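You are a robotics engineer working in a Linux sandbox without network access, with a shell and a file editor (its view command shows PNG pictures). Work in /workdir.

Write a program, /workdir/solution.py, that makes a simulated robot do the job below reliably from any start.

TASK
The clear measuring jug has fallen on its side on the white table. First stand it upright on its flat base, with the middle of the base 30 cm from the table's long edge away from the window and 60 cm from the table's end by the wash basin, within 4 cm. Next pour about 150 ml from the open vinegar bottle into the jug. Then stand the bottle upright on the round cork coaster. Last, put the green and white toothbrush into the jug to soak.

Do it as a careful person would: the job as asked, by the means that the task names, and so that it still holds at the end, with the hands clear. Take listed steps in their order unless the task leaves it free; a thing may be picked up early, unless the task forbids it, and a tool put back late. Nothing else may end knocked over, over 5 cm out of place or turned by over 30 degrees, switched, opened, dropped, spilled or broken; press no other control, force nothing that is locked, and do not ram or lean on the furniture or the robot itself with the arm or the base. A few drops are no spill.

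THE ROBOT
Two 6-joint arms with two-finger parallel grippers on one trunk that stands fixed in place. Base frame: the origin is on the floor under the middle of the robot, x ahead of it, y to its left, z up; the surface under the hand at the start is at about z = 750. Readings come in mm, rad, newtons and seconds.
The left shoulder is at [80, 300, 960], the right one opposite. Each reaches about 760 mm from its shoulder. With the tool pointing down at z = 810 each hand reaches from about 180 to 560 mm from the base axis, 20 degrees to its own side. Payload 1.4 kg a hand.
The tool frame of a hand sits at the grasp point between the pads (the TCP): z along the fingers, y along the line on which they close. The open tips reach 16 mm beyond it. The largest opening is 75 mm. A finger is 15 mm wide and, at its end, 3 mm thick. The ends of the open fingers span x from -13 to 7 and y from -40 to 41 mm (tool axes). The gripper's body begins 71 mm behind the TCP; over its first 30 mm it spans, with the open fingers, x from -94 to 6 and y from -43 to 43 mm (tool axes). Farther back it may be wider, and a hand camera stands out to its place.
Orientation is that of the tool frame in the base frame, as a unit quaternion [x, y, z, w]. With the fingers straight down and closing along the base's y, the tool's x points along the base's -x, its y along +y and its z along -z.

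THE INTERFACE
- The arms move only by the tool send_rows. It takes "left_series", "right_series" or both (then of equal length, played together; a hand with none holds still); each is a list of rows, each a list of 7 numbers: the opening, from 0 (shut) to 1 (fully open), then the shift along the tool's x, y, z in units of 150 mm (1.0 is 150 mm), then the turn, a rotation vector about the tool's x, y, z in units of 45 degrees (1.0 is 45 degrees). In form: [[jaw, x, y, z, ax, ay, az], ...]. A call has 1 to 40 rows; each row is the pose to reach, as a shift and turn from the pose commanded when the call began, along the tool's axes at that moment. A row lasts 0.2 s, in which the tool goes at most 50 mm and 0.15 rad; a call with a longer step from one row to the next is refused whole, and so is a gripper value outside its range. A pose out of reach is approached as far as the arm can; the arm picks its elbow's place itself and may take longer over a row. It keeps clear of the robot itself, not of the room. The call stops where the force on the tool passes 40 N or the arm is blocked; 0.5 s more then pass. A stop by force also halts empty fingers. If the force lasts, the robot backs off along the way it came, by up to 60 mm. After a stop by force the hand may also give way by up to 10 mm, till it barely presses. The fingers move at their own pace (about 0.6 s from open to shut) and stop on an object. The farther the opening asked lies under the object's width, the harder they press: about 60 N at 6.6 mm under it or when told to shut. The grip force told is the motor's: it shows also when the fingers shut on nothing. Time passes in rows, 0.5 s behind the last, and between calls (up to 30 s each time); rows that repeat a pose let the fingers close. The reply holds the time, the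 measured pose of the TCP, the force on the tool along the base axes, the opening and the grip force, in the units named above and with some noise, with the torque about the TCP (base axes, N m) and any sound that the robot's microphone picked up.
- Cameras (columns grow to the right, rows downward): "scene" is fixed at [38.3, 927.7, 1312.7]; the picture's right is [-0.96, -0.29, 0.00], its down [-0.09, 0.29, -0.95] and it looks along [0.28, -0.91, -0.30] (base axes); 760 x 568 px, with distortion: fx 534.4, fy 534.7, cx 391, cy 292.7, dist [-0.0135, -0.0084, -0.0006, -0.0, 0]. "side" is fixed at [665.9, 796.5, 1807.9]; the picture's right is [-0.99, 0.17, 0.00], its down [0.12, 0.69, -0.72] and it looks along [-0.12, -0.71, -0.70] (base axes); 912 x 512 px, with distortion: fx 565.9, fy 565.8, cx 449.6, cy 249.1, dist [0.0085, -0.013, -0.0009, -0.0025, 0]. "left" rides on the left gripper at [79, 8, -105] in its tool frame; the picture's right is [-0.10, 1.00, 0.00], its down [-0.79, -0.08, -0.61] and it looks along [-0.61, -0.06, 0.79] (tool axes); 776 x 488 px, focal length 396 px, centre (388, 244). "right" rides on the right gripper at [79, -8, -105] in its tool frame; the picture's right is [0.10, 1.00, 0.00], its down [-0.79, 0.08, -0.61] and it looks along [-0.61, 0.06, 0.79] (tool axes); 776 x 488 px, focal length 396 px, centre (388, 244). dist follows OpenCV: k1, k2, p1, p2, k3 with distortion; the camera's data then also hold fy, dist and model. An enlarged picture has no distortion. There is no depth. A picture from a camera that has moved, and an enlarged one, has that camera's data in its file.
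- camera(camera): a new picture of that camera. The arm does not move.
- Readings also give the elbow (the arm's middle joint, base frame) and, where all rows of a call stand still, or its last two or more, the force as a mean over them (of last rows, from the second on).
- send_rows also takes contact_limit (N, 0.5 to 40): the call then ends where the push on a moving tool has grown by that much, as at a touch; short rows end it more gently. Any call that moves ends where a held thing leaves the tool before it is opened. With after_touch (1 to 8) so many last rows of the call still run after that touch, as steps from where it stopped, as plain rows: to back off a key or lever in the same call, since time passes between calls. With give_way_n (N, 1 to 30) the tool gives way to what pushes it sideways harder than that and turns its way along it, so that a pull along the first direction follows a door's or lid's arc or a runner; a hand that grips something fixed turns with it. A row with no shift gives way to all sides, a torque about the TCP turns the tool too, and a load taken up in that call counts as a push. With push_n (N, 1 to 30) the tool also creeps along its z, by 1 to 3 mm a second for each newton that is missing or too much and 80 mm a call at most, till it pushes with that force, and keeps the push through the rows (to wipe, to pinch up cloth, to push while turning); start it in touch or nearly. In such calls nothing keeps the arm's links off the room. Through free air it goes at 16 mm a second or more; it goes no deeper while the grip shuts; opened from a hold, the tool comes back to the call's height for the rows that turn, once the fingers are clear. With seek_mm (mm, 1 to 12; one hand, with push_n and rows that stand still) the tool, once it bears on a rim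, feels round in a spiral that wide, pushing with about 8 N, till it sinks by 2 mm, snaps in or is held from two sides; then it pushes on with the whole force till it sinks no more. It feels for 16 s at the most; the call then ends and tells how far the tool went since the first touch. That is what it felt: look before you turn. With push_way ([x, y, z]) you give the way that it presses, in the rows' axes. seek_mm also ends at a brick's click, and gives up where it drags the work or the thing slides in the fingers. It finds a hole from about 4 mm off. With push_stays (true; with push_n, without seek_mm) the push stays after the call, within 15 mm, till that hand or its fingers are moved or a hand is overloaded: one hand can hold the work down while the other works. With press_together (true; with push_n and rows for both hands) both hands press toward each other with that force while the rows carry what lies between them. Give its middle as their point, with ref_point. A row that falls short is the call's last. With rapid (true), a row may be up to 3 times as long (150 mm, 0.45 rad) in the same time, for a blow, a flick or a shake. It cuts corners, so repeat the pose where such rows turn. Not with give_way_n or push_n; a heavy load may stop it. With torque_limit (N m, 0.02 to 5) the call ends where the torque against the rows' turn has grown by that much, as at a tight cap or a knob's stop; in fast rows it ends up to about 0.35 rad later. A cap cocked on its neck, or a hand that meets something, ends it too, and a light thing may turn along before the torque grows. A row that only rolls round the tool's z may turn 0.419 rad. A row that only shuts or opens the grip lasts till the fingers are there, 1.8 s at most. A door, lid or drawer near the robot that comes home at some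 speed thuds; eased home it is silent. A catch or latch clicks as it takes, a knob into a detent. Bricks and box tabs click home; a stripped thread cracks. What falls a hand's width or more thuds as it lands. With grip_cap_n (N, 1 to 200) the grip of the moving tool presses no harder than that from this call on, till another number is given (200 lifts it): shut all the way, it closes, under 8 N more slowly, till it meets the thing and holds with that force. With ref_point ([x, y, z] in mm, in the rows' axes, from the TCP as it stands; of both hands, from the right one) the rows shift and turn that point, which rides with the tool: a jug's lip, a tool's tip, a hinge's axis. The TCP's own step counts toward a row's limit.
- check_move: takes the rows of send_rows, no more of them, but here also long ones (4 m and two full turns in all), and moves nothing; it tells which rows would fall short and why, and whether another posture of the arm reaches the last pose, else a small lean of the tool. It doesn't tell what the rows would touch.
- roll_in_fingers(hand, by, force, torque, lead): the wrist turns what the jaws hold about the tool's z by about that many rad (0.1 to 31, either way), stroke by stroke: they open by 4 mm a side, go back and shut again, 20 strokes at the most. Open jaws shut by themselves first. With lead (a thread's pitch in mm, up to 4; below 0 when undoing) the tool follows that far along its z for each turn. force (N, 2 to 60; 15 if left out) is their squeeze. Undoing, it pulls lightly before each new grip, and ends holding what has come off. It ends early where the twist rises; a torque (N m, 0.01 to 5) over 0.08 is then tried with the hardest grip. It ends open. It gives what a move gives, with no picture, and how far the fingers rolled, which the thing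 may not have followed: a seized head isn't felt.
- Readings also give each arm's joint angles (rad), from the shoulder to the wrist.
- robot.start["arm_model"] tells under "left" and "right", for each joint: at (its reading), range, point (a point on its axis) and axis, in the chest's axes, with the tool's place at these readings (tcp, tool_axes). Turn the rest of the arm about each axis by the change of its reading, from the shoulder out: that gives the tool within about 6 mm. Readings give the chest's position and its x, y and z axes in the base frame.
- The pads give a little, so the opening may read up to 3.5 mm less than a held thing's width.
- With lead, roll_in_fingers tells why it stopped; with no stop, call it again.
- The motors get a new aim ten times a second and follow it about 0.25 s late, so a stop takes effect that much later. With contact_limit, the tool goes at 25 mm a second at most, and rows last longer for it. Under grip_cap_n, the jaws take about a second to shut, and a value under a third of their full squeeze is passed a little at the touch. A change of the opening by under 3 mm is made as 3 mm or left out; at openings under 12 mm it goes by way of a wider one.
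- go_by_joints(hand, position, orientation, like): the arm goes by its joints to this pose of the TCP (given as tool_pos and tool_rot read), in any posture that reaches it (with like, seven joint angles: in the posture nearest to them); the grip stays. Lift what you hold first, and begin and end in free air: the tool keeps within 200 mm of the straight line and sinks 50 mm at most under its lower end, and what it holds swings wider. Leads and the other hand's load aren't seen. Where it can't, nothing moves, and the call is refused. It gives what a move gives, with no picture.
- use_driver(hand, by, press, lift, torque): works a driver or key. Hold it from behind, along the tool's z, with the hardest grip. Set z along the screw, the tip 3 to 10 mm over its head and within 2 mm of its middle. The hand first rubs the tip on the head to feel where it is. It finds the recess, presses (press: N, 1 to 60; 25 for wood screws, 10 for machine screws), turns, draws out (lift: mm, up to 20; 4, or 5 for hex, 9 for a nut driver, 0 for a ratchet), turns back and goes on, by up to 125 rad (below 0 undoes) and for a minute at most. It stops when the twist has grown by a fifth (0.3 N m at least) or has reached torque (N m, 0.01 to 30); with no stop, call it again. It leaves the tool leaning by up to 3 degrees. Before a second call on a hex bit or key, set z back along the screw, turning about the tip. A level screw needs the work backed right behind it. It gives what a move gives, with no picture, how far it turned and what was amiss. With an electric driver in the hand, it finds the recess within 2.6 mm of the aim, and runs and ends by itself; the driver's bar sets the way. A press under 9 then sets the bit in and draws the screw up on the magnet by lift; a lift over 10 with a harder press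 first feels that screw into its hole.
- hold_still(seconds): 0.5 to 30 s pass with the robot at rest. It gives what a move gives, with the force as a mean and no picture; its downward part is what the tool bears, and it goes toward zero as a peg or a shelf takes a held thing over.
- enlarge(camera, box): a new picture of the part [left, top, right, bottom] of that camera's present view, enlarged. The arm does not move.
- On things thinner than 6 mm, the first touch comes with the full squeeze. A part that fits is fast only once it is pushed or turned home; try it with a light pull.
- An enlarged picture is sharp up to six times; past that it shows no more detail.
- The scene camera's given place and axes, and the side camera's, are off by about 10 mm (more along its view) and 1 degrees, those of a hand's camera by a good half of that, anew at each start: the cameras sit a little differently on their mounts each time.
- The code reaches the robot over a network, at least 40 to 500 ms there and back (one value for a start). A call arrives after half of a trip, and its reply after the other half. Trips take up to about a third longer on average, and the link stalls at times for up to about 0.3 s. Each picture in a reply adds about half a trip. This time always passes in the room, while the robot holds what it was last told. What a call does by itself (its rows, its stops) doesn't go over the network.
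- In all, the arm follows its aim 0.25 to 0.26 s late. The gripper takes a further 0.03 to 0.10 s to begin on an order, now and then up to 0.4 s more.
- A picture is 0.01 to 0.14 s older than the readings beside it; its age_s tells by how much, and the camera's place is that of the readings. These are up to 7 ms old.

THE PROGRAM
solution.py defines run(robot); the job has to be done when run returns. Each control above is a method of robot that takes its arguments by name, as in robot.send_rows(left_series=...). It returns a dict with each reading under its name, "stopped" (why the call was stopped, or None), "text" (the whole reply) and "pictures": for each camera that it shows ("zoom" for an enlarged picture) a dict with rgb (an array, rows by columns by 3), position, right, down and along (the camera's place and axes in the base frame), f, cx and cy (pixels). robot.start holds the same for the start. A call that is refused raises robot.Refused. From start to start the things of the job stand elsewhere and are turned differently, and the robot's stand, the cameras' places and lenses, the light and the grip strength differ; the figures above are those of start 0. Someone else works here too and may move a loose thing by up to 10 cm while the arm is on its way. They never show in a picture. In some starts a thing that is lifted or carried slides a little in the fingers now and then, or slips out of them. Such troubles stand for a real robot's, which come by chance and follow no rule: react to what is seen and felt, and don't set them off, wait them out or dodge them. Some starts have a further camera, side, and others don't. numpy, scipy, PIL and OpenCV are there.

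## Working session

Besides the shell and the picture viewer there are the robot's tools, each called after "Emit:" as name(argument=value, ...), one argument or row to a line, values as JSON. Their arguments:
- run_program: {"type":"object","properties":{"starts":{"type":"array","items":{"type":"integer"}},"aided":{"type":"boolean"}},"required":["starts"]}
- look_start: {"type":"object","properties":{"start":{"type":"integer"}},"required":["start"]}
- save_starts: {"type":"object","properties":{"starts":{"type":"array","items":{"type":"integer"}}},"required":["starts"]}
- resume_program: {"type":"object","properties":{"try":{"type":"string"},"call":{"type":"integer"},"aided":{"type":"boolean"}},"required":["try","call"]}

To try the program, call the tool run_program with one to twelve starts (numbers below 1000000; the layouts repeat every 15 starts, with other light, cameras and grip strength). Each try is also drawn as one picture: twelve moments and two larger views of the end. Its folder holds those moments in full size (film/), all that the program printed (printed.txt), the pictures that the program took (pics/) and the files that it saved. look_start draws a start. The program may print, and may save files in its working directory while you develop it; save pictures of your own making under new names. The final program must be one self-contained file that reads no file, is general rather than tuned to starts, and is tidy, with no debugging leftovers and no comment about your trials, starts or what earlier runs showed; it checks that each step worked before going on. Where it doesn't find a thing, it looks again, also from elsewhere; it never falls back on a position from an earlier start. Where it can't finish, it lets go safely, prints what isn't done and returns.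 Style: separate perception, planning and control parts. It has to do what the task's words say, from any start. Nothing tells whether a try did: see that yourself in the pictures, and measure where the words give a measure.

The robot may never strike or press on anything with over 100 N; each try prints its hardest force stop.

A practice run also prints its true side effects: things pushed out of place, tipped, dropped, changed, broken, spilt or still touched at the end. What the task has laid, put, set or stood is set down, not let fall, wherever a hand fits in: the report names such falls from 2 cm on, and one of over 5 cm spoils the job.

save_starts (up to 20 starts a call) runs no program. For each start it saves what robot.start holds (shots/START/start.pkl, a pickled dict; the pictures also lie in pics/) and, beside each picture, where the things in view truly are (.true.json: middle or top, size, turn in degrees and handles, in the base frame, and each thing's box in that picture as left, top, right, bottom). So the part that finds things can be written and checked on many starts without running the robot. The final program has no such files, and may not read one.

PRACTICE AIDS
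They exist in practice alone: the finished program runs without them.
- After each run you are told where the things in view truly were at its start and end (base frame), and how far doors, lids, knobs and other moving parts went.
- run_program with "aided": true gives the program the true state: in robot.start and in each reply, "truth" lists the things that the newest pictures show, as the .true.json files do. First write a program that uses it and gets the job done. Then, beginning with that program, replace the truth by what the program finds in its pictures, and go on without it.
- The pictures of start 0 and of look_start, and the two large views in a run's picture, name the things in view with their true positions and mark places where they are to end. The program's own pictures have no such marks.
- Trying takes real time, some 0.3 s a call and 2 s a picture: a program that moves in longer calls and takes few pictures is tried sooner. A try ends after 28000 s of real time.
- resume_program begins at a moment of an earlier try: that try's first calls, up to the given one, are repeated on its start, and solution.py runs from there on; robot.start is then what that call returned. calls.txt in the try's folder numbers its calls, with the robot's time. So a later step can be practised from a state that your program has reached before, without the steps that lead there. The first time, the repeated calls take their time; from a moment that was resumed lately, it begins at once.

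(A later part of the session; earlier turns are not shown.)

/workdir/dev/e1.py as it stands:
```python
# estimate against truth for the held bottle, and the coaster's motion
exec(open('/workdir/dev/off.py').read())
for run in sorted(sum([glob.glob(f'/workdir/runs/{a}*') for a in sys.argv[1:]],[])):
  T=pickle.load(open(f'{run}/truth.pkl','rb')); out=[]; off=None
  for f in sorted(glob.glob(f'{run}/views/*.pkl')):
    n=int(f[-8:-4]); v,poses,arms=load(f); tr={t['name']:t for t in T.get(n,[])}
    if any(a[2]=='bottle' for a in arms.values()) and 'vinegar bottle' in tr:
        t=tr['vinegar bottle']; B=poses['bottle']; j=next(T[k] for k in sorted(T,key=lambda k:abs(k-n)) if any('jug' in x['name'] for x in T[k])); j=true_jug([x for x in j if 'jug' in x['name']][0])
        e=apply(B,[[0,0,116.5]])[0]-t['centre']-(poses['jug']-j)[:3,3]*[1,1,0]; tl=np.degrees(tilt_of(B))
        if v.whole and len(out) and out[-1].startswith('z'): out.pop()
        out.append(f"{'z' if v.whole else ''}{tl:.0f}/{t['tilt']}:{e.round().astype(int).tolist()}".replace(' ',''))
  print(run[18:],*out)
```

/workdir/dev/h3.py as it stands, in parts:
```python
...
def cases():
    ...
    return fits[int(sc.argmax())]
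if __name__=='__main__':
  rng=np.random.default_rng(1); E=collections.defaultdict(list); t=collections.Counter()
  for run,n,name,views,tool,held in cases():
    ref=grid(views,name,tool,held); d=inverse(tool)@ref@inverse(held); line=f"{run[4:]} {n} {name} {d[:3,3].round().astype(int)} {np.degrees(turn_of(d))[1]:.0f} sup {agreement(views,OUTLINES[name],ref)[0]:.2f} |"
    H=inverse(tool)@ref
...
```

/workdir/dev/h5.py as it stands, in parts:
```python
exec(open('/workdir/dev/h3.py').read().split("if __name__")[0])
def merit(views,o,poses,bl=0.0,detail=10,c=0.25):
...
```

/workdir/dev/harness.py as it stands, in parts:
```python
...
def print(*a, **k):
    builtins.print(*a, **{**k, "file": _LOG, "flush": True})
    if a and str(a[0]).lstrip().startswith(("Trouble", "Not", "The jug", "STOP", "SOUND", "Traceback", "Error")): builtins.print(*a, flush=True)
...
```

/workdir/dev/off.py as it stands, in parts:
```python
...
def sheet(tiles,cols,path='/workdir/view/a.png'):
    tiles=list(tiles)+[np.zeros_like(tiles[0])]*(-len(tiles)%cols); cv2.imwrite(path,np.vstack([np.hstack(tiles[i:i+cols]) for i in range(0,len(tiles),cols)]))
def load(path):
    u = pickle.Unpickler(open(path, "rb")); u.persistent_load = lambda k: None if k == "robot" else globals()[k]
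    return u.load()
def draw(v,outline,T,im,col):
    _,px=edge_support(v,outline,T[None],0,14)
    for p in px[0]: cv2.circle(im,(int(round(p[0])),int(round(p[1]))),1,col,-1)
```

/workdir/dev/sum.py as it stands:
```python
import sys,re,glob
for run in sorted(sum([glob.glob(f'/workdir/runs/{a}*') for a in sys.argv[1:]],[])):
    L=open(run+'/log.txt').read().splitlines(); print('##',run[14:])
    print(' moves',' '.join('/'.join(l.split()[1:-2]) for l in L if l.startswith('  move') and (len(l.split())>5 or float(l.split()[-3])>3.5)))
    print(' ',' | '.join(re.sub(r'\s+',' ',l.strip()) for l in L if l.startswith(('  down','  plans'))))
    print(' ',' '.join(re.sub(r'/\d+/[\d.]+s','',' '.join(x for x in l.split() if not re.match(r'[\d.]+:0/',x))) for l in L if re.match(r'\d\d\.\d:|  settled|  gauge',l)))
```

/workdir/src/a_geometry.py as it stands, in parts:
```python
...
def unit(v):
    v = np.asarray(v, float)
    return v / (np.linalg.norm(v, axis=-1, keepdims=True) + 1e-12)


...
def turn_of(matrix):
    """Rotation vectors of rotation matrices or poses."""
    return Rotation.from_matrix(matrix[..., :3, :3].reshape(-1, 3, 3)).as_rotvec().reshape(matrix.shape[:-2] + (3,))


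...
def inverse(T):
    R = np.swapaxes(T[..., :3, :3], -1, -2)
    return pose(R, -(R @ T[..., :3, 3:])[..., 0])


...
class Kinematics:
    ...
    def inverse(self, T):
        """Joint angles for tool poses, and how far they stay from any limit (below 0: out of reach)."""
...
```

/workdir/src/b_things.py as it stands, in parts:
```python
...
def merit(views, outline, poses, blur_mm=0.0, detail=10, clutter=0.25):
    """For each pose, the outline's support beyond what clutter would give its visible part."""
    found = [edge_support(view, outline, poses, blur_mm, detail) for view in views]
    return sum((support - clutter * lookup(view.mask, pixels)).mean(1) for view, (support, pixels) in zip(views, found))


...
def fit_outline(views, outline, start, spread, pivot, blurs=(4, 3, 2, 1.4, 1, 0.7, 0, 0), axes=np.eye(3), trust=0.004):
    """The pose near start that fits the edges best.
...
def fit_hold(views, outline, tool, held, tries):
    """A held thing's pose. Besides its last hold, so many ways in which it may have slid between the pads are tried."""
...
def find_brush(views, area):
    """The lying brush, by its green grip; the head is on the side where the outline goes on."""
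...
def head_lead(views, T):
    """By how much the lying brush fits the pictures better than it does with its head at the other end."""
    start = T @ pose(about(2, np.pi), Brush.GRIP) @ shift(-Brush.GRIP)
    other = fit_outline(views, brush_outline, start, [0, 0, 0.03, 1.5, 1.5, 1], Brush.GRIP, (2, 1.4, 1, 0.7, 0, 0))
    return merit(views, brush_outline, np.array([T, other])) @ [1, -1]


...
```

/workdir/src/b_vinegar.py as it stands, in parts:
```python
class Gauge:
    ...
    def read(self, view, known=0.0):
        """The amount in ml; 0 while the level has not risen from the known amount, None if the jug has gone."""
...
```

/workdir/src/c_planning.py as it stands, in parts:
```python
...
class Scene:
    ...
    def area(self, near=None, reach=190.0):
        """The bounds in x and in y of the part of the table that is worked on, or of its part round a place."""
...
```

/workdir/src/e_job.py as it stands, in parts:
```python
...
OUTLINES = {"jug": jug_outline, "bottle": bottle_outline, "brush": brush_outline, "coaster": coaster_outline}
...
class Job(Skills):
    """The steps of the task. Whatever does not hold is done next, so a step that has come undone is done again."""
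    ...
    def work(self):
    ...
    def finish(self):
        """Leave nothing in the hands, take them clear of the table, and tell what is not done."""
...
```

```bash
cd /workdir && cat > /tmp/t1.py <<'EOF'
exec(open('/workdir/dev/off.py').read())
job,_=load('runs/027_start23/cp_184.pkl')
print(len(job.fresh), find_brush(job.fresh, job.scene.area(np.array([320,-120,750.]))))
for n in (188,191):
    v,poses,arms=load(f'runs/027_start23/views/{n:04d}.pkl')
    T=fit_outline([v],brush_outline,poses['brush'],[0,0,0.04,4,4,0],(-30,0,0),(3,2,1.4,1,.7,0,0),trust=0.012); print(head_lead([v],T))
EOF
python3 /tmp/t1.py; cat src/b_vinegar.py; sed -n 1,198p src/c_planning.py; sed -n 235,305p src/c_planning.py
```

```text
4 None
-0.22473335073527972
-0.1938916088107836
class Gauge:
    """Reads how much vinegar the jug holds, from enlarged pictures of a camera that stands still beside it.

    The jug's wall is unrolled and compared with the first picture: the level shows as a step in brightness all round.
    """
    HEIGHTS = np.arange(-4, 45, 0.25)
    DRIFT = 20                                # pixels by which the resting arm may creep

    def __init__(self, view, jug):
        self.jug = fit_outline([view.whole, view], jug_body, jug, [0, 0, 0, 3, 3, 1.5], (0, 0, 0), (2, 1.4, 1, 0.7, 0, 0))
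        self.support = agreement([view], jug_body, self.jug)[0]
        beside = np.ones_like(view.mask)
        view.hide(apply(inverse(view.pose) @ self.jug, lathe([0, 60], [54, 58], 10)), 0.0, beside)
        self.centre, self.surroundings, self.first = view.centre, self.detail(view) * (1 - beside), self.walls(view)
        rings = [ring(Jug.radius(h) - Jug.WALL, h, 72) for h in self.HEIGHTS]
        lines = edge_support(view, lambda eye, n: rings, self.jug[None])[0].reshape(len(rings), -1).mean(1)
        self.floor = self.HEIGHTS[(lines - 0.03 * (self.HEIGHTS - 2) ** 2).argmax()]

    @staticmethod
    def detail(view):
        return np.tanh((blur(view.grey, 1.2) - blur(view.grey, 4.0)) / 0.04) * view.mask

    def walls(self, view):
        """The brightness of the near and of the far wall, by height and angle, and where they are in view."""
        x, y, _ = apply(inverse(self.jug), [view.position])[0]
        angles = np.arctan2(y, x) + np.linspace(-1, 1, 160) + [[0], [np.pi]]
        points = heading(angles)[:, None] * (Jug.radius(self.HEIGHTS) - Jug.WALL)[:, None, None] + self.HEIGHTS[:, None, None] * UP
        pixels = view.project(apply(self.jug, points))
        return lookup(blur(view.grey, 1.0), pixels), lookup(view.mask, pixels)

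    def read(self, view, known=0.0):
        """The amount in ml; 0 while the level has not risen from the known amount, None if the jug has gone."""
        inner = np.s_[self.DRIFT:-self.DRIFT]
        match = cv2.matchTemplate(self.detail(view), self.surroundings[inner, inner], cv2.TM_CCORR)
        view.centre = self.centre + np.array(np.unravel_index(match.argmax(), match.shape))[::-1] - self.DRIFT
        if agreement([view], jug_body, self.jug)[0] < 0.4 * self.support:
            return None
        brightness, shown = self.walls(view)
        change = np.array([cv2.GaussianBlur(wall, (0, 0), 9, sigmaY=3) for wall in brightness - self.first[0]])
        steps = np.tanh(np.abs(np.gradient(change, axis=1)) / 0.005) * shown
        profile = steps.sum((0, 2)) / (shown.sum((0, 2)) + 1)
        self.profile = profile  # DEBUG
        depths = self.HEIGHTS - self.floor
        amounts = np.pi * (Jug.radius(Jug.FLOOR + depths / 2) - Jug.WALL) ** 2 * depths / 1000
        above = np.where(amounts > known + 22, profile, 0)
        if above.max() < 0.5:
            return known + 12.0 if profile.max() > 0.42 else 0.0
        top = np.maximum(above - 0.7 * above.max(), 0) * (np.abs(depths - depths[above.argmax()]) < 3)
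        return top @ amounts / top.sum()
# ======================================================================================
# Planning
# ======================================================================================

STAND = np.array([[-110, -470, 790], [150, 470, 857.0]])       # the plate that carries the arms
MAST = np.array([[-40, 0, 850], [-40, 0, 1700.0]])
JOINT_SLACK = 0.07
CLUTTER = 8.0                                                   # added to the table, for the low things on it
SAG_PER_KG, MOST_SAG = 90.0, 79.0                               # with more sag the robot takes the arm as blocked
PARKED = np.array([0, -0.3, 1.3, 1.3, np.pi / 2, 0])


def hand_spheres(side, opening):
    """Spheres (x, y, z, radius) that cover a hand, in its tool frame; the fingers come first."""
    levels = [(11, 3, (2, -4)), (0, 4, (2, -9)), (-14, 5, (1, -10, -20)), (-28, 7, (0, -16, -32)),
              (-43, 9, (-2, -20, -37, -54)), (-58, 11, (-4, -24, -44, -64, -84))]
    fingers = [(x, s * (opening / 2 + r), z, r) for s in (-1, 1) for z, r, xs in levels for x in xs]
    plate = [(x, y, -77, 15) for x in (-82, -63, -44, -25, -6) for y in (-31, -10, 10, 31)]
    motors = [(-44, 0, z, 34) for z in (-105, -135, -165, -180)] + [(-83, 0, -97, 16)]
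    y = 8 if side == "left" else -8
    camera = [(x, y, -120, 10) for x in (0, 18, 36, 54)] + [(80, y, -119, 21)]
    return np.array(fingers + plate + motors + camera, float)


FINGER_SPHERES = 38


def arm_spheres(kinematics, hand, q):
    """Centres (..., n, 3) and radii of spheres over the hand, the wrist and the two long links."""
    points, link, T = kinematics.chain(q)
    shoulder, elbow, end, wrist = np.moveaxis(points, -2, 0)
    links = [(wrist - 70 * link[..., 0], 46), (wrist + 40 * link[..., 0], 30), (end, 46)]
    links += [(elbow + s * (end - elbow), 44) for s in (0.8, 0.6, 0.4, 0.2)] + [(elbow, 56)]
    links += [(shoulder + s * (elbow - shoulder), 40) for s in (0.8, 0.6, 0.4, 0.2)]
    centres = np.concatenate([apply(T, hand[:, :3]), np.stack([c for c, _ in links], -2)], -2)
    return centres, np.r_[hand[:, 3], [r for _, r in links]]


def skin(centres, radii):
    """Points on the surfaces of spheres."""
    directions = unit([v for v in itertools.product((-1, 0, 1), repeat=3) if any(v)])
    return (centres[..., None, :] + radii[:, None, None] * directions).reshape(-1, 3)


def with_sag(points, kg):
    """Points on an arm, and where the robot takes them to be: a loaded arm hangs below its command."""
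    return np.vstack([points, points + SAG_PER_KG * kg * UP]) if abs(kg) > 0.1 else points


def segment_distance(points, a, b):
    a, b = a[..., None, :], b[..., None, :]
    s = np.clip(((points - a) * (b - a)).sum(-1) / ((b - a) ** 2).sum(-1), 0, 1)
    return np.linalg.norm(points - a - s[..., None] * (b - a), axis=-1)


class Space:
    """The free space of one arm, with what it holds, among the things on the table and the other arm."""

    def __init__(self, arm, other, other_q, clouds, limits, opening, load=None, kg=0.0):
        self.kinematics, self.limits, self.other_shoulder, self.kg = arm.kinematics, limits, other.kinematics.base, kg
        self.hand = hand_spheres(arm.side, opening)
        self.own, self.roll_sign = len(self.hand), 0
        if load is not None:
            self.hand = np.vstack([self.hand, np.c_[load, np.zeros(len(load))]])
        self.tree = cKDTree(np.vstack(list(clouds) + [[[0, 0, -1000]]]))
        centres, radii = self.other_spheres = arm_spheres(other.kinematics, hand_spheres(other.side, MAX_OPENING), other_q)
        column = other.kinematics.base + [[10, 0, 0], [0, 0, -60]]
        self.other = cKDTree(with_sag(skin(np.vstack([centres, column]), np.r_[radii, 55, 55]), other.load - kg))

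    def rolled(self, sign):
        """This space with the wrist rolled to one side only: camera uppermost, it cannot change sides and stay level."""
        space = copy.copy(self)
        space.roll_sign = sign
        return space

    def clearance(self, q, low=0.0, enough=60.0):
        """The least gap to anything, up to enough; the table counts as lower by low for fingers and load."""
        q = np.asarray(q, float)
        centres, radii = arm_spheres(self.kinematics, self.hand, q)
        held = len(self.hand)
        height = centres[..., 2] - TABLE_Z - CLUTTER
        height[..., :FINGER_SPHERES] += low
        height[..., self.own:held] += low
        gap = np.minimum(height, (self.limits[:, 3] - centres @ self.limits[:, :3].T).min(-1))
        outside = np.maximum(STAND[0] - centres, centres - STAND[1])
        gap = np.minimum(gap, np.linalg.norm(np.maximum(outside, 0), axis=-1))
        gap = np.minimum(gap, segment_distance(centres, *MAST) - 45)
        for tree, extra in ((self.tree, 0), (self.other, 20)):
            gap = np.minimum(gap, tree.query(centres, distance_upper_bound=enough + 75)[0] - extra)
        gap = (gap - radii).min(-1)

        shoulder, elbow, end, _ = np.moveaxis(self.kinematics.chain(q)[0], -2, 0)
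        base = self.kinematics.base
        near, size = centres[..., :held + 3, :], radii[:held + 3]
        own = np.minimum(segment_distance(near, base + [10, 0, 0], base - [0, 0, 100]) - 48,
                         segment_distance(near, shoulder, elbow) - 30) - size
        front = np.r_[:FINGER_SPHERES, self.own - 5:held]
        fore = segment_distance(centres[..., front, :], elbow, end) - 30 - radii[front]
        return np.minimum(np.minimum(gap, enough), np.minimum(own.min(-1), fore.min(-1)) + 10)

    def sag(self, q):
        """By how much the load draws the tool below its command."""
        points, link, T = self.kinematics.chain(q)
        levers = ((T[..., None, :3, 3] - points[..., :3, :]) * np.cross(link[..., None, :, 1], UP)).sum(-1)
        return 9.81e-3 * self.kg * (levers ** 2 / STIFFNESS[1:4]).sum(-1)

    def solve(self, T):
        """Joint angles for tool poses, and whether they are within easy reach."""
        q, slack = self.kinematics.inverse(T)
        return q, slack > JOINT_SLACK

    def rate(self, poses, low=0.0, wanted=30.0):
        """How easily the tool goes through each series of poses (..., n, 4, 4): 1 is with ease, below 0 not at all."""
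        q, slack = self.kinematics.inverse(poses)
        slack = slack.min(-1) - JOINT_SLACK
        smooth = np.abs(np.diff(q, axis=-2)).max((-1, -2)) < 0.45
        rating = np.where(smooth & (q[..., 0, 5] * self.roll_sign >= 0), np.minimum(slack / 0.3, 1), -1.0)
        rating = np.min([rating, np.sin(q[..., 4]).min(-1) / 0.35, (MOST_SAG - self.sag(q).max(-1)) / 14], axis=0)
        for part in np.array_split(np.flatnonzero(rating > 0), 1 + rating.size // 400):
            if len(part):
                gap = self.clearance(q.reshape(-1, *q.shape[-2:])[part], low, wanted).min(-1)
                rating.flat[part] = np.minimum(rating.flat[part], (gap - 4) / (wanted - 4))
        return rating

    def levelled(self, q, up):
        """Postures near q in which the tool's direction up is plumb."""
        T = self.kinematics.forward(q)
        now = T[..., :3, :3] @ up
        T[..., :3, :3] = turn(unit(np.cross(now, UP)) * np.arccos(np.clip(now[..., 2:], -1, 1))) @ T[..., :3, :3]
        return self.kinematics.inverse(T)

    def leg(self, a, b, up=None):
        """Postures from a to b, or None where they leave the arm's reach."""
        q = np.linspace(a, b, int(np.abs(b - a).max() / 0.04) + 3)
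        if up is None:
            return q
        q, slack = self.levelled(q, up)
        least = min(JOINT_SLACK / 2, slack[0], slack[-1])
        return q if slack.min() >= least and np.abs(np.diff(q, axis=0)).max() < 0.2 else None

    def is_free(self, q, ends, margin):
        """Whether postures keep the margin; near the ends (posture, gap) that gap is enough."""
        if q is None:
            return False
        need = np.min([np.minimum(margin, gap - 2 + 20 * np.abs(q - end).max(-1)) for end, gap in ends], axis=0)
        return all((self.clearance(q[part], enough=margin + 1) >= need[part]).all()
                   for part in (slice(3, None, 6), slice(None)) if len(q[part]))

    def route(self, start, goal, up=None, margin=25.0, tries=500):
        """A free path of postures, by a tree grown from both ends and then cut short; None if there is none."""
        ends = [(q, max(float(self.clearance(q)), -5.0)) for q in (start, goal)]

        def free(a, b):
            return self.is_free(self.leg(a, b, up), ends, margin)

        corners = [start, goal] if free(start, goal) else self.search(start, goal, up, margin, tries, free)
        if corners is None:
            return None
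        path, i = [], 0
        while i < len(corners) - 1:
            j = next(j for j in range(len(corners) - 1, i, -1) if j == i + 1 or free(corners[i], corners[j]))
            path.append(self.leg(corners[i], corners[j], up))
            i = j
        return np.vstack(path)

    def search(self, start, goal, up, margin, tries, free):
        rng = np.random.default_rng(0)
        count = 12 * tries
        spread = np.linspace(0.15, 0.9, count)[:, None]
        via = start + rng.uniform(0, 1, (count, 1)) * (goal - start) + spread * rng.normal(size=(count, 6))
        slack = self.kinematics.slack(via)
        if up is not None:
            via, slack = self.levelled(via, up)
        via = via[slack > JOINT_SLACK][:3 * tries]
        via = via[self.clearance(via) > margin + 5][:tries]
        length = np.linalg.norm(via - start, axis=1) + np.linalg.norm(via - goal, axis=1)
        trees = [[[start]], [[goal]]]
        for q in via[np.argsort(length)]:
            ways = []
            for tree in trees:
                nearest = sorted(tree, key=lambda way: np.linalg.norm(way[-1] - q))[:2]
                options = [tree[0]] + [way for way in nearest if way is not tree[0]]
                way = next((way for way in options if free(way[-1], q)), None)
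                if way is not None:
                    tree.append(way + [q])
                    ways.append(tree[-1])
            if len(ways) == 2:
                return ways[0] + ways[1][-2::-1]
        return None


def in_frame(points):
    """Whether points, given in a hand camera's axes, are in its picture and clear of the open fingers."""
    depth = np.maximum(points[..., 2], 1)
    x, y = np.abs(points[..., 0]) / depth, points[..., 1] / depth
    return (x < 0.9) & (-0.56 < y) & (y < 0.36) & ~((y > -0.16) & (0.2 < x) & (x < 0.52 + 1.05 * y))


class Scene:
    """Where the table and the things on it were last seen."""
    SHAPES = {"jug": Jug, "bottle": Bottle, "brush": Brush, "sprayer": Sprayer, "coaster": Coaster}
    TALL = ("jug", "bottle", "sprayer")

    def __init__(self):
        self.corner, self.poses, self.vinegar = None, {}, 0.0
        self.sought = dict.fromkeys(self.SHAPES)      # things to be looked for, with the place where each last was

    def __getitem__(self, name):
        return self.poses.get(name)

    def __setitem__(self, name, T):
        if T is not None:
            self.poses[name] = T
            self.sought.pop(name, None)

    def doubt(self, *names):
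        """These things are likely where they were, but have to be seen again."""
        self.sought.update({name: self[name][:3, 3] for name in names if name in self.poses})

    def lose(self, name):
        self.doubt(name)
        self.poses.pop(name, None)

    def lost_tall(self):
        return [name for name in self.TALL if name in self.sought and name not in self.poses]

    @property
    def jug_place(self):
        return apply(self.corner, [[FROM_LONG_EDGE, -FROM_END, 0]])[0]

    def area(self, near=None, reach=190.0):
        """The bounds in x and in y of the part of the table that is worked on, or of its part round a place."""
        bounds = np.array(WORK_AREA)
        if self.corner is not None:
            bounds[0, 0], bounds[1, 1] = self.corner[:2, 3] + [10, -10]
        if near is None:
            return bounds
        return np.clip(np.clip(near[:2], *bounds.T)[:, None] + [-reach, reach], bounds[:, :1], bounds[:, 1:])

    def clouds(self, without=()):
        return [apply(T, self.SHAPES[name].points()) for name, T in self.poses.items() if name not in without]

    def ceiling(self, name, near):
        """A layer of points as high as a thing, over where it may stand."""
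        return area_grid(TABLE_Z + self.SHAPES[name].HEIGHT, 25.0, self.area(near, 140.0)).reshape(-1, 3)

    def limits(self):
        """Half spaces that keep the arms off the dispenser, the basin and the wall."""
        if self.corner is None:
            return np.array([[1, 0, 0, 660], [0, 1, 0, 800], [0, -1, 0, 560.0]])
        across, along, corner = self.corner[:3, 0], self.corner[:3, 1], self.corner[:3, 3]
        return np.array([[*across, across @ corner + 510], [*along, along @ corner + 150], [*-along, 1250 - along @ corner]])

    def jug_in_place(self):
        jug = self["jug"]
        return jug is not None and is_upright(jug) and np.hypot(*(jug[:3, 3] - self.jug_place)[:2]) < 28

    def bottle_on_coaster(self):
        bottle, coaster = self["bottle"], self["coaster"]
        return bottle is not None and coaster is not None and is_upright(bottle) and distance(bottle, coaster) < 22

    def brush_in_jug(self):
        jug, brush = self["jug"], self["brush"]
        if jug is None or brush is None or not is_upright(jug):
            return False
        x, y, z = apply(inverse(jug) @ brush, [[Brush.HALF, 0, 0]])[0]
        return np.hypot(x, y) < Jug.BASE_RADIUS and z < 25 and abs(brush[2, 0]) > 0.5
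```

```bash
cd /workdir && cat > src/f_run.py <<'EOF'
def run(robot):
    job = Job(robot)
    try:
        job.work()
    except Exception as error:      # whatever went wrong, the hands are still to be emptied and taken clear
        print("Stopped early:", repr(error))
    job.finish()
EOF
cat > build.sh <<'EOF'
#!/bin/sh
cd /workdir
SRC="src/a_geometry.py src/b_perception.py src/b_things.py src/b_vinegar.py src/c_planning.py src/c_plans.py src/d_control.py src/e_job.py"
if [ "$1" = final ]; then cat $SRC src/f_run.py | grep -v "# DEBUG" > solution.py; else cat $SRC $1 > solution.py; fi
python3 -m py_compile solution.py; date
EOF
sed -i '/^from scipy.optimize import least_squares/d' src/a_geometry.py; grep -n least_squares src/*.py; ./build.sh final; awk 'length>120' solution.py | wc -l; awk 'length>130' solution.py | wc -l; ./build.sh "dev/harness.py dev/r_full.py"
```

```text
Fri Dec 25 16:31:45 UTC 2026
41
6
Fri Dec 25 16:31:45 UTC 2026
```

Emit:
run_program(
  starts=[23,25,28,29,30],
  aided=true,
)

```text
start 23: the program ran to its end; ended at 732 s after 319 calls; force stops 0; side effects: none; picture: runs/028_start23/film.png
truly, at the start (base frame, mm): measuring jug middle [411.0, -191.0, 801.0], turned -98.0 degrees; white table top [720.0, -190.0, 750.0], turned -90.0 degrees; vinegar bottle middle [337.0, 113.0, 866.0], turned -39.0 degrees; coaster middle [455.0, 444.0, 753.0], turned 118.0 degrees; old toothbrush middle [397.0, -234.0, 758.0], turned -11.0 degrees; spray bottle trigger middle [480.0, -368.0, 975.0], turned to -0.0 degrees (shut 0.0, open 20.0); lid middle [330.0, 260.0, 759.0], turned -90.0 degrees; spray bottle middle [515.0, -380.0, 885.0], turned -20.0 degrees; dry dropping middle [611.0, 228.0, 752.0], turned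 -35.0 degrees; bar of soap middle [649.0, -170.0, 765.0], turned -90.0 degrees; blue cold water paddle middle [750.0, 248.0, 950.0], turned to -0.0 degrees (shut 0.0, open 20.0); red hot water paddle middle [754.0, 351.0, 950.0], turned to -0.0 degrees (shut 0.0, open 20.0); drip tray grille middle [782.0, 302.0, 778.0], turned -92.0 degrees; drip tray middle [782.0, 302.0, 768.0], turned -92.0 degrees
truly, at the end (base frame, mm): measuring jug middle [518.0, -48.0, 822.0], turned 9.0 degrees; white table top [720.0, -190.0, 750.0], turned -90.0 degrees; vinegar bottle middle [470.0, 435.0, 872.0], turned 15.0 degrees; coaster middle [462.0, 444.0, 753.0], turned 117.0 degrees; old toothbrush middle [507.0, -59.0, 838.0], turned 112.0 degrees; spray bottle trigger middle [480.0, -368.0, 975.0], turned to -0.0 degrees (shut 0.0, open 20.0); spray bottle middle [515.0, -380.0, 885.0], turned -20.0 degrees; lid middle [330.0, 260.0, 759.0], turned -90.0 degrees
truly, parts that move: spray bottle trigger turns from 0 (shut) to 20 (open) degrees: -0 at the start, -0 to -0 on the way, -0 at the end; blue cold water paddle turns from 0 (shut) to 20 (open) degrees: -0 at the start, -0 to -0 on the way, -0 at the end; red hot water paddle turns from 0 (shut) to 20 (open) degrees: -0 at the start, -0 to -0 on the way, -0 at the end
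The jug holds about 139 ml.

start 25: the program ran to its end; ended at 663 s after 270 calls; force stops 0; side effects: none; picture: runs/028_start25/film.png
truly, at the start (base frame, mm): measuring jug middle [423.0, -83.0, 798.0], turned -81.0 degrees; white table top [720.0, -40.0, 750.0], turned -90.0 degrees; vinegar bottle middle [384.0, 249.0, 866.0], turned -108.0 degrees; coaster middle [254.0, 475.0, 753.0], turned 111.0 degrees; old toothbrush middle [266.0, -56.0, 758.0], turned 43.0 degrees; spray bottle middle [410.0, -320.0, 885.0], turned -20.0 degrees; spray bottle trigger middle [375.0, -308.0, 975.0], turned to -0.0 degrees (shut 0.0, open 20.0); blue cold water paddle middle [750.0, 398.0, 950.0], turned to -0.0 degrees (shut 0.0, open 20.0); lid middle [225.0, 320.0, 759.0], turned -90.0 degrees; red hot water paddle middle [754.0, 501.0, 950.0], turned to -0.0 degrees (shut 0.0, open 20.0); drip tray grille middle [782.0, 452.0, 778.0], turned -92.0 degrees; dry dropping middle [650.0, 26.0, 751.0], turned -110.0 degrees; drip tray middle [782.0, 452.0, 768.0], turned -92.0 degrees; bar of soap middle [649.0, -20.0, 765.0], turned -90.0 degrees; grey and yellow cloth middle [873.0, 173.0, 761.0], its own corners [[791.0, 240.0, 753.0], [742.0, 245.0, 753.0], [850.0, 278.0, 753.0], [782.0, 205.0, 758.0]], 32% lying open; water dispenser middle [890.0, 447.0, 942.0], turned -92.0 degrees
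truly, at the end (base frame, mm): measuring jug middle [515.0, 90.0, 822.0], turned -17.0 degrees; white table top [720.0, -40.0, 750.0], turned -90.0 degrees; vinegar bottle middle [255.0, 461.0, 872.0], turned -84.0 degrees; coaster middle [254.0, 475.0, 753.0], turned 110.0 degrees; old toothbrush middle [489.0, 102.0, 834.0], turned 5.0 degrees; spray bottle trigger middle [375.0, -308.0, 975.0], turned to -0.0 degrees (shut 0.0, open 20.0); spray bottle middle [410.0, -320.0, 885.0], turned -20.0 degrees
truly, parts that move: spray bottle trigger turns from 0 (shut) to 20 (open) degrees: -0 at the start, -0 to -0 on the way, -0 at the end; blue cold water paddle turns from 0 (shut) to 20 (open) degrees: -0 at the start, -0 to -0 on the way, -0 at the end; red hot water paddle turns from 0 (shut) to 20 (open) degrees: -0 at the start, -0 to -0 on the way, -0 at the end
The jug holds about 142 ml.

start 28: the program ran to its end; ended at 521 s after 222 calls; force stops 0; side effects: none; picture: runs/028_start28/film.png
truly, at the start (base frame, mm): measuring jug middle [471.0, -181.0, 798.0], turned -89.0 degrees; white table top [770.0, -140.0, 750.0], turned -90.0 degrees; vinegar bottle middle [345.0, 112.0, 866.0], turned -177.0 degrees; coaster middle [389.0, 331.0, 753.0], turned 74.0 degrees; old toothbrush middle [417.0, -303.0, 758.0], turned -28.0 degrees; lid middle [342.0, 220.0, 759.0], turned -90.0 degrees; spray bottle middle [527.0, -420.0, 885.0], turned -20.0 degrees; dry dropping middle [661.0, 278.0, 752.0], turned -35.0 degrees; bar of soap middle [699.0, -120.0, 765.0], turned -90.0 degrees; blue cold water paddle middle [800.0, 298.0, 950.0], turned to -0.0 degrees (shut 0.0, open 20.0); red hot water paddle middle [804.0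, 401.0, 950.0], turned to -0.0 degrees (shut 0.0, open 20.0)
truly, at the end (base frame, mm): measuring jug middle [566.0, 8.0, 822.0], turned 24.0 degrees; white table top [770.0, -140.0, 750.0], turned -90.0 degrees; vinegar bottle middle [391.0, 334.0, 872.0], turned -140.0 degrees; coaster middle [394.0, 331.0, 753.0], turned 74.0 degrees; old toothbrush middle [540.0, -2.0, 833.0], turned 23.0 degrees; spray bottle middle [527.0, -420.0, 885.0], turned -20.0 degrees
truly, parts that move: blue cold water paddle turns from 0 (shut) to 20 (open) degrees: -0 at the start, -0 to -0 on the way, -0 at the end; red hot water paddle turns from 0 (shut) to 20 (open) degrees: -0 at the start, -0 to -0 on the way, -0 at the end; spray bottle trigger turns from 0 (shut) to 20 (open) degrees: -0 at the start, -0 to -0 on the way, -0 at the end
The jug holds about 148 ml.

start 29: the program ran to its end; ended at 644 s after 267 calls; force stops 0; side effects: none; picture: runs/028_start29/film.png
truly, at the start (base frame, mm): measuring jug middle [423.0, -133.0, 798.0], turned -81.0 degrees; white table top [720.0, -90.0, 750.0], turned -90.0 degrees; vinegar bottle middle [467.0, 200.0, 866.0], turned -47.0 degrees; coaster middle [432.0, 462.0, 753.0], turned 87.0 degrees; old toothbrush middle [304.0, 5.0, 758.0], turned -125.0 degrees; spray bottle middle [515.0, -235.0, 885.0], turned -20.0 degrees; spray bottle trigger middle [480.0, -223.0, 975.0], turned to -0.0 degrees (shut 0.0, open 20.0); lid middle [330.0, 404.0, 759.0], turned -90.0 degrees; dry dropping middle [611.0, 328.0, 752.0], turned -35.0 degrees; blue cold water paddle middle [750.0, 348.0, 950.0], turned to -0.0 degrees (shut 0.0, open 20.0); bar of soap middle [649.0, -70.0, 765.0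], turned -90.0 degrees; red hot water paddle middle [754.0, 451.0, 950.0], turned to -0.0 degrees (shut 0.0, open 20.0); drip tray grille middle [782.0, 402.0, 778.0], turned -92.0 degrees; dispenser plug middle [670.0, -625.0, 930.0], turned 180.0 degrees; drip tray middle [782.0, 402.0, 768.0], turned -92.0 degrees
truly, at the end (base frame, mm): measuring jug middle [515.0, 54.0, 822.0], turned 19.0 degrees; white table top [720.0, -90.0, 750.0], turned -90.0 degrees; vinegar bottle middle [452.0, 457.0, 872.0], turned -22.0 degrees; coaster middle [445.0, 467.0, 753.0], turned 87.0 degrees; old toothbrush middle [500.0, 59.0, 838.0], turned -87.0 degrees; spray bottle trigger middle [480.0, -223.0, 975.0], turned to -0.0 degrees (shut 0.0, open 20.0); spray bottle middle [515.0, -235.0, 885.0], turned -20.0 degrees
truly, parts that move: spray bottle trigger turns from 0 (shut) to 20 (open) degrees: -0 at the start, -0 to -0 on the way, -0 at the end; blue cold water paddle turns from 0 (shut) to 20 (open) degrees: -0 at the start, -0 to -0 on the way, -0 at the end; red hot water paddle turns from 0 (shut) to 20 (open) degrees: -0 at the start, -0 to -0 on the way, -0 at the end
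The jug holds about 149 ml.

start 30: the program ran to its end; ended at 590 s after 230 calls; force stops 0; side effects: none; picture: runs/028_start30/film.png
truly, at the start (base frame, mm): measuring jug middle [423.0, -133.0, 798.0], turned -81.0 degrees; white table top [720.0, -90.0, 750.0], turned -90.0 degrees; vinegar bottle middle [300.0, 162.0, 866.0], turned -118.0 degrees; coaster middle [383.0, 290.0, 753.0], turned -91.0 degrees; old toothbrush middle [299.0, -124.0, 758.0], turned 55.0 degrees; spray bottle trigger middle [400.0, -358.0, 975.0], turned to -0.0 degrees (shut 0.0, open 20.0); spray bottle middle [435.0, -370.0, 885.0], turned -20.0 degrees; lid middle [250.0, 270.0, 759.0], turned -90.0 degrees; dry dropping middle [611.0, 328.0, 752.0], turned -35.0 degrees; blue cold water paddle middle [750.0, 348.0, 950.0], turned to -0.0 degrees (shut 0.0, open 20.0); red hot water paddle middle [754.0, 451.0, 950.0], turned to -0.0 degrees (shut 0.0, open 20.0); drip tray grille middle [782.0, 402.0, 778.0], turned -92.0 degrees; drip tray middle [782.0, 402.0, 768.0], turned -92.0 degrees; bar of soap middle [649.0, -70.0, 765.0], turned -90.0 degrees
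truly, at the end (base frame, mm): measuring jug middle [518.0, 48.0, 822.0], turned -1.0 degrees; white table top [720.0, -90.0, 750.0], turned -90.0 degrees; vinegar bottle middle [379.0, 295.0, 872.0], turned -158.0 degrees; coaster middle [384.0, 291.0, 753.0], turned -91.0 degrees; old toothbrush middle [508.0, 39.0, 838.0], turned 119.0 degrees; spray bottle trigger middle [400.0, -358.0, 975.0], turned to -0.0 degrees (shut 0.0, open 20.0); spray bottle middle [435.0, -370.0, 885.0], turned -20.0 degrees; lid middle [250.0, 270.0, 759.0], turned -90.0 degrees
truly, parts that move: spray bottle trigger turns from 0 (shut) to 20 (open) degrees: -0 at the start, -0 to -0 on the way, -0 at the end; blue cold water paddle turns from 0 (shut) to 20 (open) degrees: -0 at the start, -0 to -0 on the way, -0 at the end; red hot water paddle turns from 0 (shut) to 20 (open) degrees: -0 at the start, -0 to -0 on the way, -0 at the end
  STOP stopped in row 17 (right hand): the arm was blocked; the commanded pose is now the measured one 4
  STOP stopped in row 23 (right hand): the arm was blocked; the commanded pose is now the measured one 55
The jug holds about 151 ml.
```

```bash
cd /workdir; python3 dev/sum.py 028 | cut -c1-330; python3 dev/e1.py 028; grep -H "hold.*True" runs/028*/log.txt | cut -c10-120; sed -n '/put_bottle/,$p' runs/028_start23/log.txt | grep -v "  move" | cut -c1-150
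```

```text
## 028_start23
 moves 5.5 6.0/4.4
  plans jug [1.3, -1.0] | down [ 2. -2.2 3. ] 0.5 | plans jug [1.3, 1.3] | down [ 2.4 -0.7 -0. ] 0.5 | plans bottle [0.9, -1.0] | down [8.2 1.8 6.2] 1.9 | plans brush [-1.0, 0.58] | plans bottle [1.3, -1.0] | down [0.6 1.1 0. ] 0.5
  gauge 0.61 2.0 95.0:33 95.6:61 96.8:91 97.5:112 97.8:136 settled 139 load 0.73
## 028_start25
 moves 2.7/2.7/2.5/1.7
  plans jug [1.3, -1.0] | down [ 1.7 0.9 -2.6] 0.2 | plans bottle [0.41, -1.0] | down [ 0.3 -0.6 1. ] 0.6 | plans brush [-1.0, -1.0] | plans brush [1.3, 1.3] | down [ 1.2 -1.2 4.5] 0.7 | plans brush [1.3, 1.3]
  gauge 0.43 1.75 85.0:12 85.8:30 87.0:54 88.2:92 89.0:117 89.2:137 settled 142 load 0.49
## 028_start28
 moves 4.9/4.5/2.3 3.8
  plans jug [1.3, -1.0] | down [ 0.1 0.6 -0.5] 0.3 | plans bottle [0.94, 0.1] | down [5.5 0.5 1.9] 1.5 | plans brush [-1.0, 0.39]
  gauge 0.65 2.0 81.0:12 81.6:12 82.8:57 84.1:75 85.2:98 85.7:125 85.9:142 settled 148 load 0.68
## 028_start29
 moves 3.9/4.9/5.0/4.6
  plans jug [1.3, -1.0] | down [ 1.3 -0.7 -1.7] 0.2 | plans bottle [1.3, -1.0] | down [10. 5.7 12.3] 2.8 | plans brush [0.58, 1.3] | plans bottle [1.3, -1.0] | down [3.8 0.1 1.5] 1.0
  gauge 0.65 1.75 85.0:24 85.8:55 87.1:81 88.1:110 88.4:129 88.6:143 settled 149 load 0.66
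## 028_start30
 moves 3.8 4.0 6.4/3.9/8.3/2.5 4.0/4.7/1.5
  plans jug [1.3, -1.0] | down [ 2.3 -1.8 0.8] 0.7 | plans bottle [0.89, 0.91] | down [1.6 2.6 2.5] 0.9 | plans brush [0.68, 0.12]
  gauge 0.52 1.75 87.0:35 88.1:40 89.5:96 90.2:124 90.4:143 settled 151 load 0.58
start23 1/8:[1,-7,32] 0/8:[1,-4,31] 39/24:[-13,-21,25] z86/76:[-4,5,0] 0/10:[-11,-2,-1] 0/10:[-11,-2,-2] 4/4:[-5,4,12] 0/2:[-7,5,15] 0/2:[-6,5,15]
start25 0/2:[2,0,-3] 1/2:[2,-3,-6] 39/40:[-4,-6,-6] z77/78:[-6,-7,1] 0/3:[-5,3,6] 0/3:[-5,4,7]
start28 0/0:[4,4,2] 1/0:[5,0,-1] 39/38:[0,-4,-1] z74/75:[1,0,-1] 1/2:[8,0,4] 1/2:[9,-1,5]
start29 1/1:[-1,1,1] 1/2:[-1,-2,0] 39/40:[-5,-5,-1] z76/75:[-7,-1,-1] 0/2:[-10,-4,-2] 0/2:[-11,-4,-1] 2/2:[-3,5,4] 0/0:[-5,7,1] 0/1:[-5,7,2]
start30 1/0:[4,-2,1] 0/0:[0,-6,-1] 39/39:[-7,-1,-1] z79/79:[-3,-3,-2] 0/1:[4,0,4] 0/1:[4,0,4]
start23/log.txt:  hold jug True [ 4.  1. -6.] [-2. -4. -2.] 0.49 4.6
start23/log.txt:  hold jug True [0. 0. 0.] [-2. -4. -1.] 0.53 4.6
start23/log.txt:  hold bottle True [33. -2.  9.] [-0. -8.  0.] 0.59 63.4
start23/log.txt:  hold bottle True [-7.  4. -4.] [-1. -8.  0.] 0.68 63.4
start23/log.txt:  hold brush True [ 8. -1. -3.] [-1.  1. -1.] 0.81 13.2
start23/log.txt:  hold bottle True [16. -0.  4.] [1. 0. 2.] 0.78 63.4
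start25/log.txt:  hold jug True [-1.  4. -3.] [ 1. -3. -0.] 0.54 4.8
start25/log.txt:  hold bottle True [ 1. -3. -6.] [1. 1. 0.] 0.53 63.6
start25/log.txt:  hold bottle True [-2.  0.  9.] [ 1. -1.  1.] 0.64 63.2
start25/log.txt:  hold brush True [-5. -1. -5.] [ 0. -5.  1.] 0.67 8.4
start25/log.txt:  hold brush True [-17.  -0.   9.] [0. 2. 1.] 0.58 12.8
start28/log.txt:  hold jug True [ 6.  1. -0.] [-1. -9. -4.] 0.47 3.8
start28/log.txt:  hold bottle True [ 2. -1. -4.] [ 0. -3. -0.] 0.55 63.7
start28/log.txt:  hold bottle True [ 3.  0. -2.] [-1. -4.  1.] 0.64 63.0
start28/log.txt:  hold brush True [-6.  0. -0.] [0. 4. 0.] 0.56 12.5
start29/log.txt:  hold jug True [-1.  1.  1.] [ 1. -1. -1.] 0.46 5.7
start29/log.txt:  hold bottle True [ 2. -1. -3.] [0. 2. 1.] 0.48 64.2
start29/log.txt:  hold bottle True [-11.   0.  -6.] [ -1. -10.   2.] 0.61 64.2
start29/log.txt:  hold brush True [-3.  1.  1.] [-0.  1. -2.] 0.62 11.4
start29/log.txt:  hold bottle True [ 2. -2. -7.] [-0. -2.  1.] 0.72 63.5
start30/log.txt:  hold jug True [-4.  0.  1.] [1. 0. 2.] 0.45 5.8
start30/log.txt:  hold bottle True [-1. -1.  1.] [-1. -1.  1.] 0.51 64.2
start30/log.txt:  hold bottle True [1. 1. 1.] [ 0.  0. -0.] 0.66 64.2
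start30/log.txt:  hold brush True [ 1. -0. -2.] [0. 1. 0.] 0.61 12.5
== put_bottle: call 192, t 414, cpu 97, mem 389
  hold bottle True [-7.  4. -4.] [-1. -8.  0.] 0.68 63.4
  recheck coaster [-0.6  0.1  0. ] 0.62 1.0
  down [8.2 1.8 6.2] 1.9
  found bottle [440. 431. 756.] 2 0.4
  found brush [ 400. -227.  755.] 3 0.54
== soak_brush: call 229, t 505, cpu 115, mem 392
  plans brush [-1.0, 0.58]
  recheck brush [-1.7 -0.3  0. ] 0.86 1.0
  lead 0.353
  recheck brush [-3.   0.5  0. ] 0.84 1.0
  lead 0.348
  hold brush False [4. 0. 2.] [-0.  1. -0.] 0.71 13.5
  hold brush True [ 8. -1. -3.] [-1.  1. -1.] 0.81 13.2
  recheck jug [ 0.3 -8.4  0. ] 0.41 1.32
  found jug [504. -43. 750.] 2 0.37
  found brush [505. -54. 835.] 2 0.31
  found jug [504. -43. 750.] 2 0.37
  found bottle [440. 431. 756.] 3 0.36
  found coaster [455. 453. 750.] 3 0.37
  found brush [505. -54. 835.] 3 0.39
== put_bottle: call 275, t 618, cpu 143, mem 392
  plans bottle [1.3, -1.0]
  recheck bottle [-0.4  1.7 -0.3] 0.58 0.72
  recheck bottle [-1.   2.  -0.1] 0.58 0.71
  hold bottle False [6. 0. 5.] [-0.  1.  2.] 0.78 63.4
  hold bottle True [16. -0.  4.] [1. 0. 2.] 0.78 63.4
  recheck coaster [ 4.4 -9.7  0. ] 0.49 1.0
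  down [0.6 1.1 0. ] 0.5
  found bottle [465. 441. 755.] 2 0.3
  found jug [504. -44. 750.] 2 0.4
  found bottle [465. 441. 755.] 3 0.31
  found coaster [455. 450. 750.] 3 0.21
  found brush [509. -54. 835.] 2 0.2
== finish: call 318, t 721, cpu 162, mem 396
The jug holds about 139 ml.
```

```bash
cd /workdir && cat > dev/h6.py <<'EOF'
exec(open('/workdir/dev/h3.py').read().split("if __name__")[0])
tiles=[]
for run,n,name,views,tool,held in cases():
    if name==sys.argv[1] and len(views)==2 and any(a in run for a in sys.argv[2:]):
        T=fit_hold(views,OUTLINES[name],tool,held,4); T0=fit_hold(views,OUTLINES[name],tool,held,0)
        for X in (T0,T):
            d=inverse(tool)@X@inverse(held); print(run,n,d[:3,3].round(),np.degrees(turn_of(d)).round(),[merit([v],OUTLINES[name],X[None]).round(3) for v in views])
        print('  view dir in tool',(unit(tool[:3,3]-views[1].position)@tool[:3,:3]).round(2))
        for v in views:
            im=v.rgb[...,::-1].copy(); im[v.mask==0]=im[v.mask==0]*0.6; draw(v,OUTLINES[name],tool@held,im,(0,0,255)); draw(v,OUTLINES[name],T,im,(0,255,0)); cv2.putText(im,f'{run[4:]} {n}',(60,60),0,0.8,(0,255,255),2); tiles.append(im)
sheet(tiles[:6],2)
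EOF
python3 dev/h6.py bottle 028_start23 028_start29; sed -n 1,32p runs/028_start23/log.txt | grep -v "  move" | cut -c1-150
```

```text
028_start23 199 [-2.  5.  1.] [ 0. -4. -1.] [array([0.06]), array([0.3])]
028_start23 199 [-11.   4.  -7.] [-1. -7.  1.] [array([0.08]), array([0.33])]
  view dir in tool [0.14 0.96 0.24]
028_start23 295 [2. 1. 4.] [-0.  2.  2.] [array([0.08]), array([0.27])]
028_start23 295 [18.  1.  8.] [-0. -2.  1.] [array([0.15]), array([0.3])]
  view dir in tool [0.03 0.72 0.69]
028_start29 152 [ 4. -1.  6.] [ 0. -3. -1.] [array([0.07]), array([0.2])]
028_start29 152 [-17.   0.  -7.] [ -1. -10.   2.] [array([0.07]), array([0.24])]
  view dir in tool [0.06 0.8  0.59]
028_start29 243 [ 1. -1. -4.] [-0.  0.  0.] [array([0.15]), array([0.23])]
028_start29 243 [ 1. -2. -5.] [-0. -0.  1.] [array([0.15]), array([0.25])]
  view dir in tool [0.05 0.81 0.59]
  found jug [ 487. -180.  798.] 15 0.52
  found bottle [337. 117. 750.] 15 0.49
  found coaster [450. 450. 750.] 15 0.48
  found sprayer [ 520. -384.  750.] 15 False
== stand_jug: call 56, t 98, cpu 46, mem 386
  plans jug [1.3, -1.0]
  recheck jug [-0.9  0.6  0. ] 0.61 0.62
  recheck jug [-0.4  1.4  0. ] 0.56 0.58
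  hold jug False [0. 2. 0.] [-2. -1. -3.] 0.63 4.6
  hold jug True [ 4.  1. -6.] [-2. -4. -2.] 0.49 4.6
  down [ 2.  -2.2  3. ] 0.5
  found jug [461. -75. 750.] 2 0.34
== stand_jug: call 93, t 205, cpu 63, mem 386
  plans jug [1.3, 1.3]
  recheck jug [ 4.8 -2.3  0. ] 0.58 0.62
  recheck jug [-2.3  0.6  0. ] 0.52 0.57
  hold jug False [-1.  1. -1.] [-1. -0. -0.] 0.58 5.0
  hold jug True [0. 0. 0.] [-2. -4. -1.] 0.53 4.6
  down [ 2.4 -0.7 -0. ] 0.5
  found jug [504. -44. 750.] 2 0.36
== pour: call 132, t 284, cpu 78, mem 386
  plans bottle [0.9, -1.0]
```

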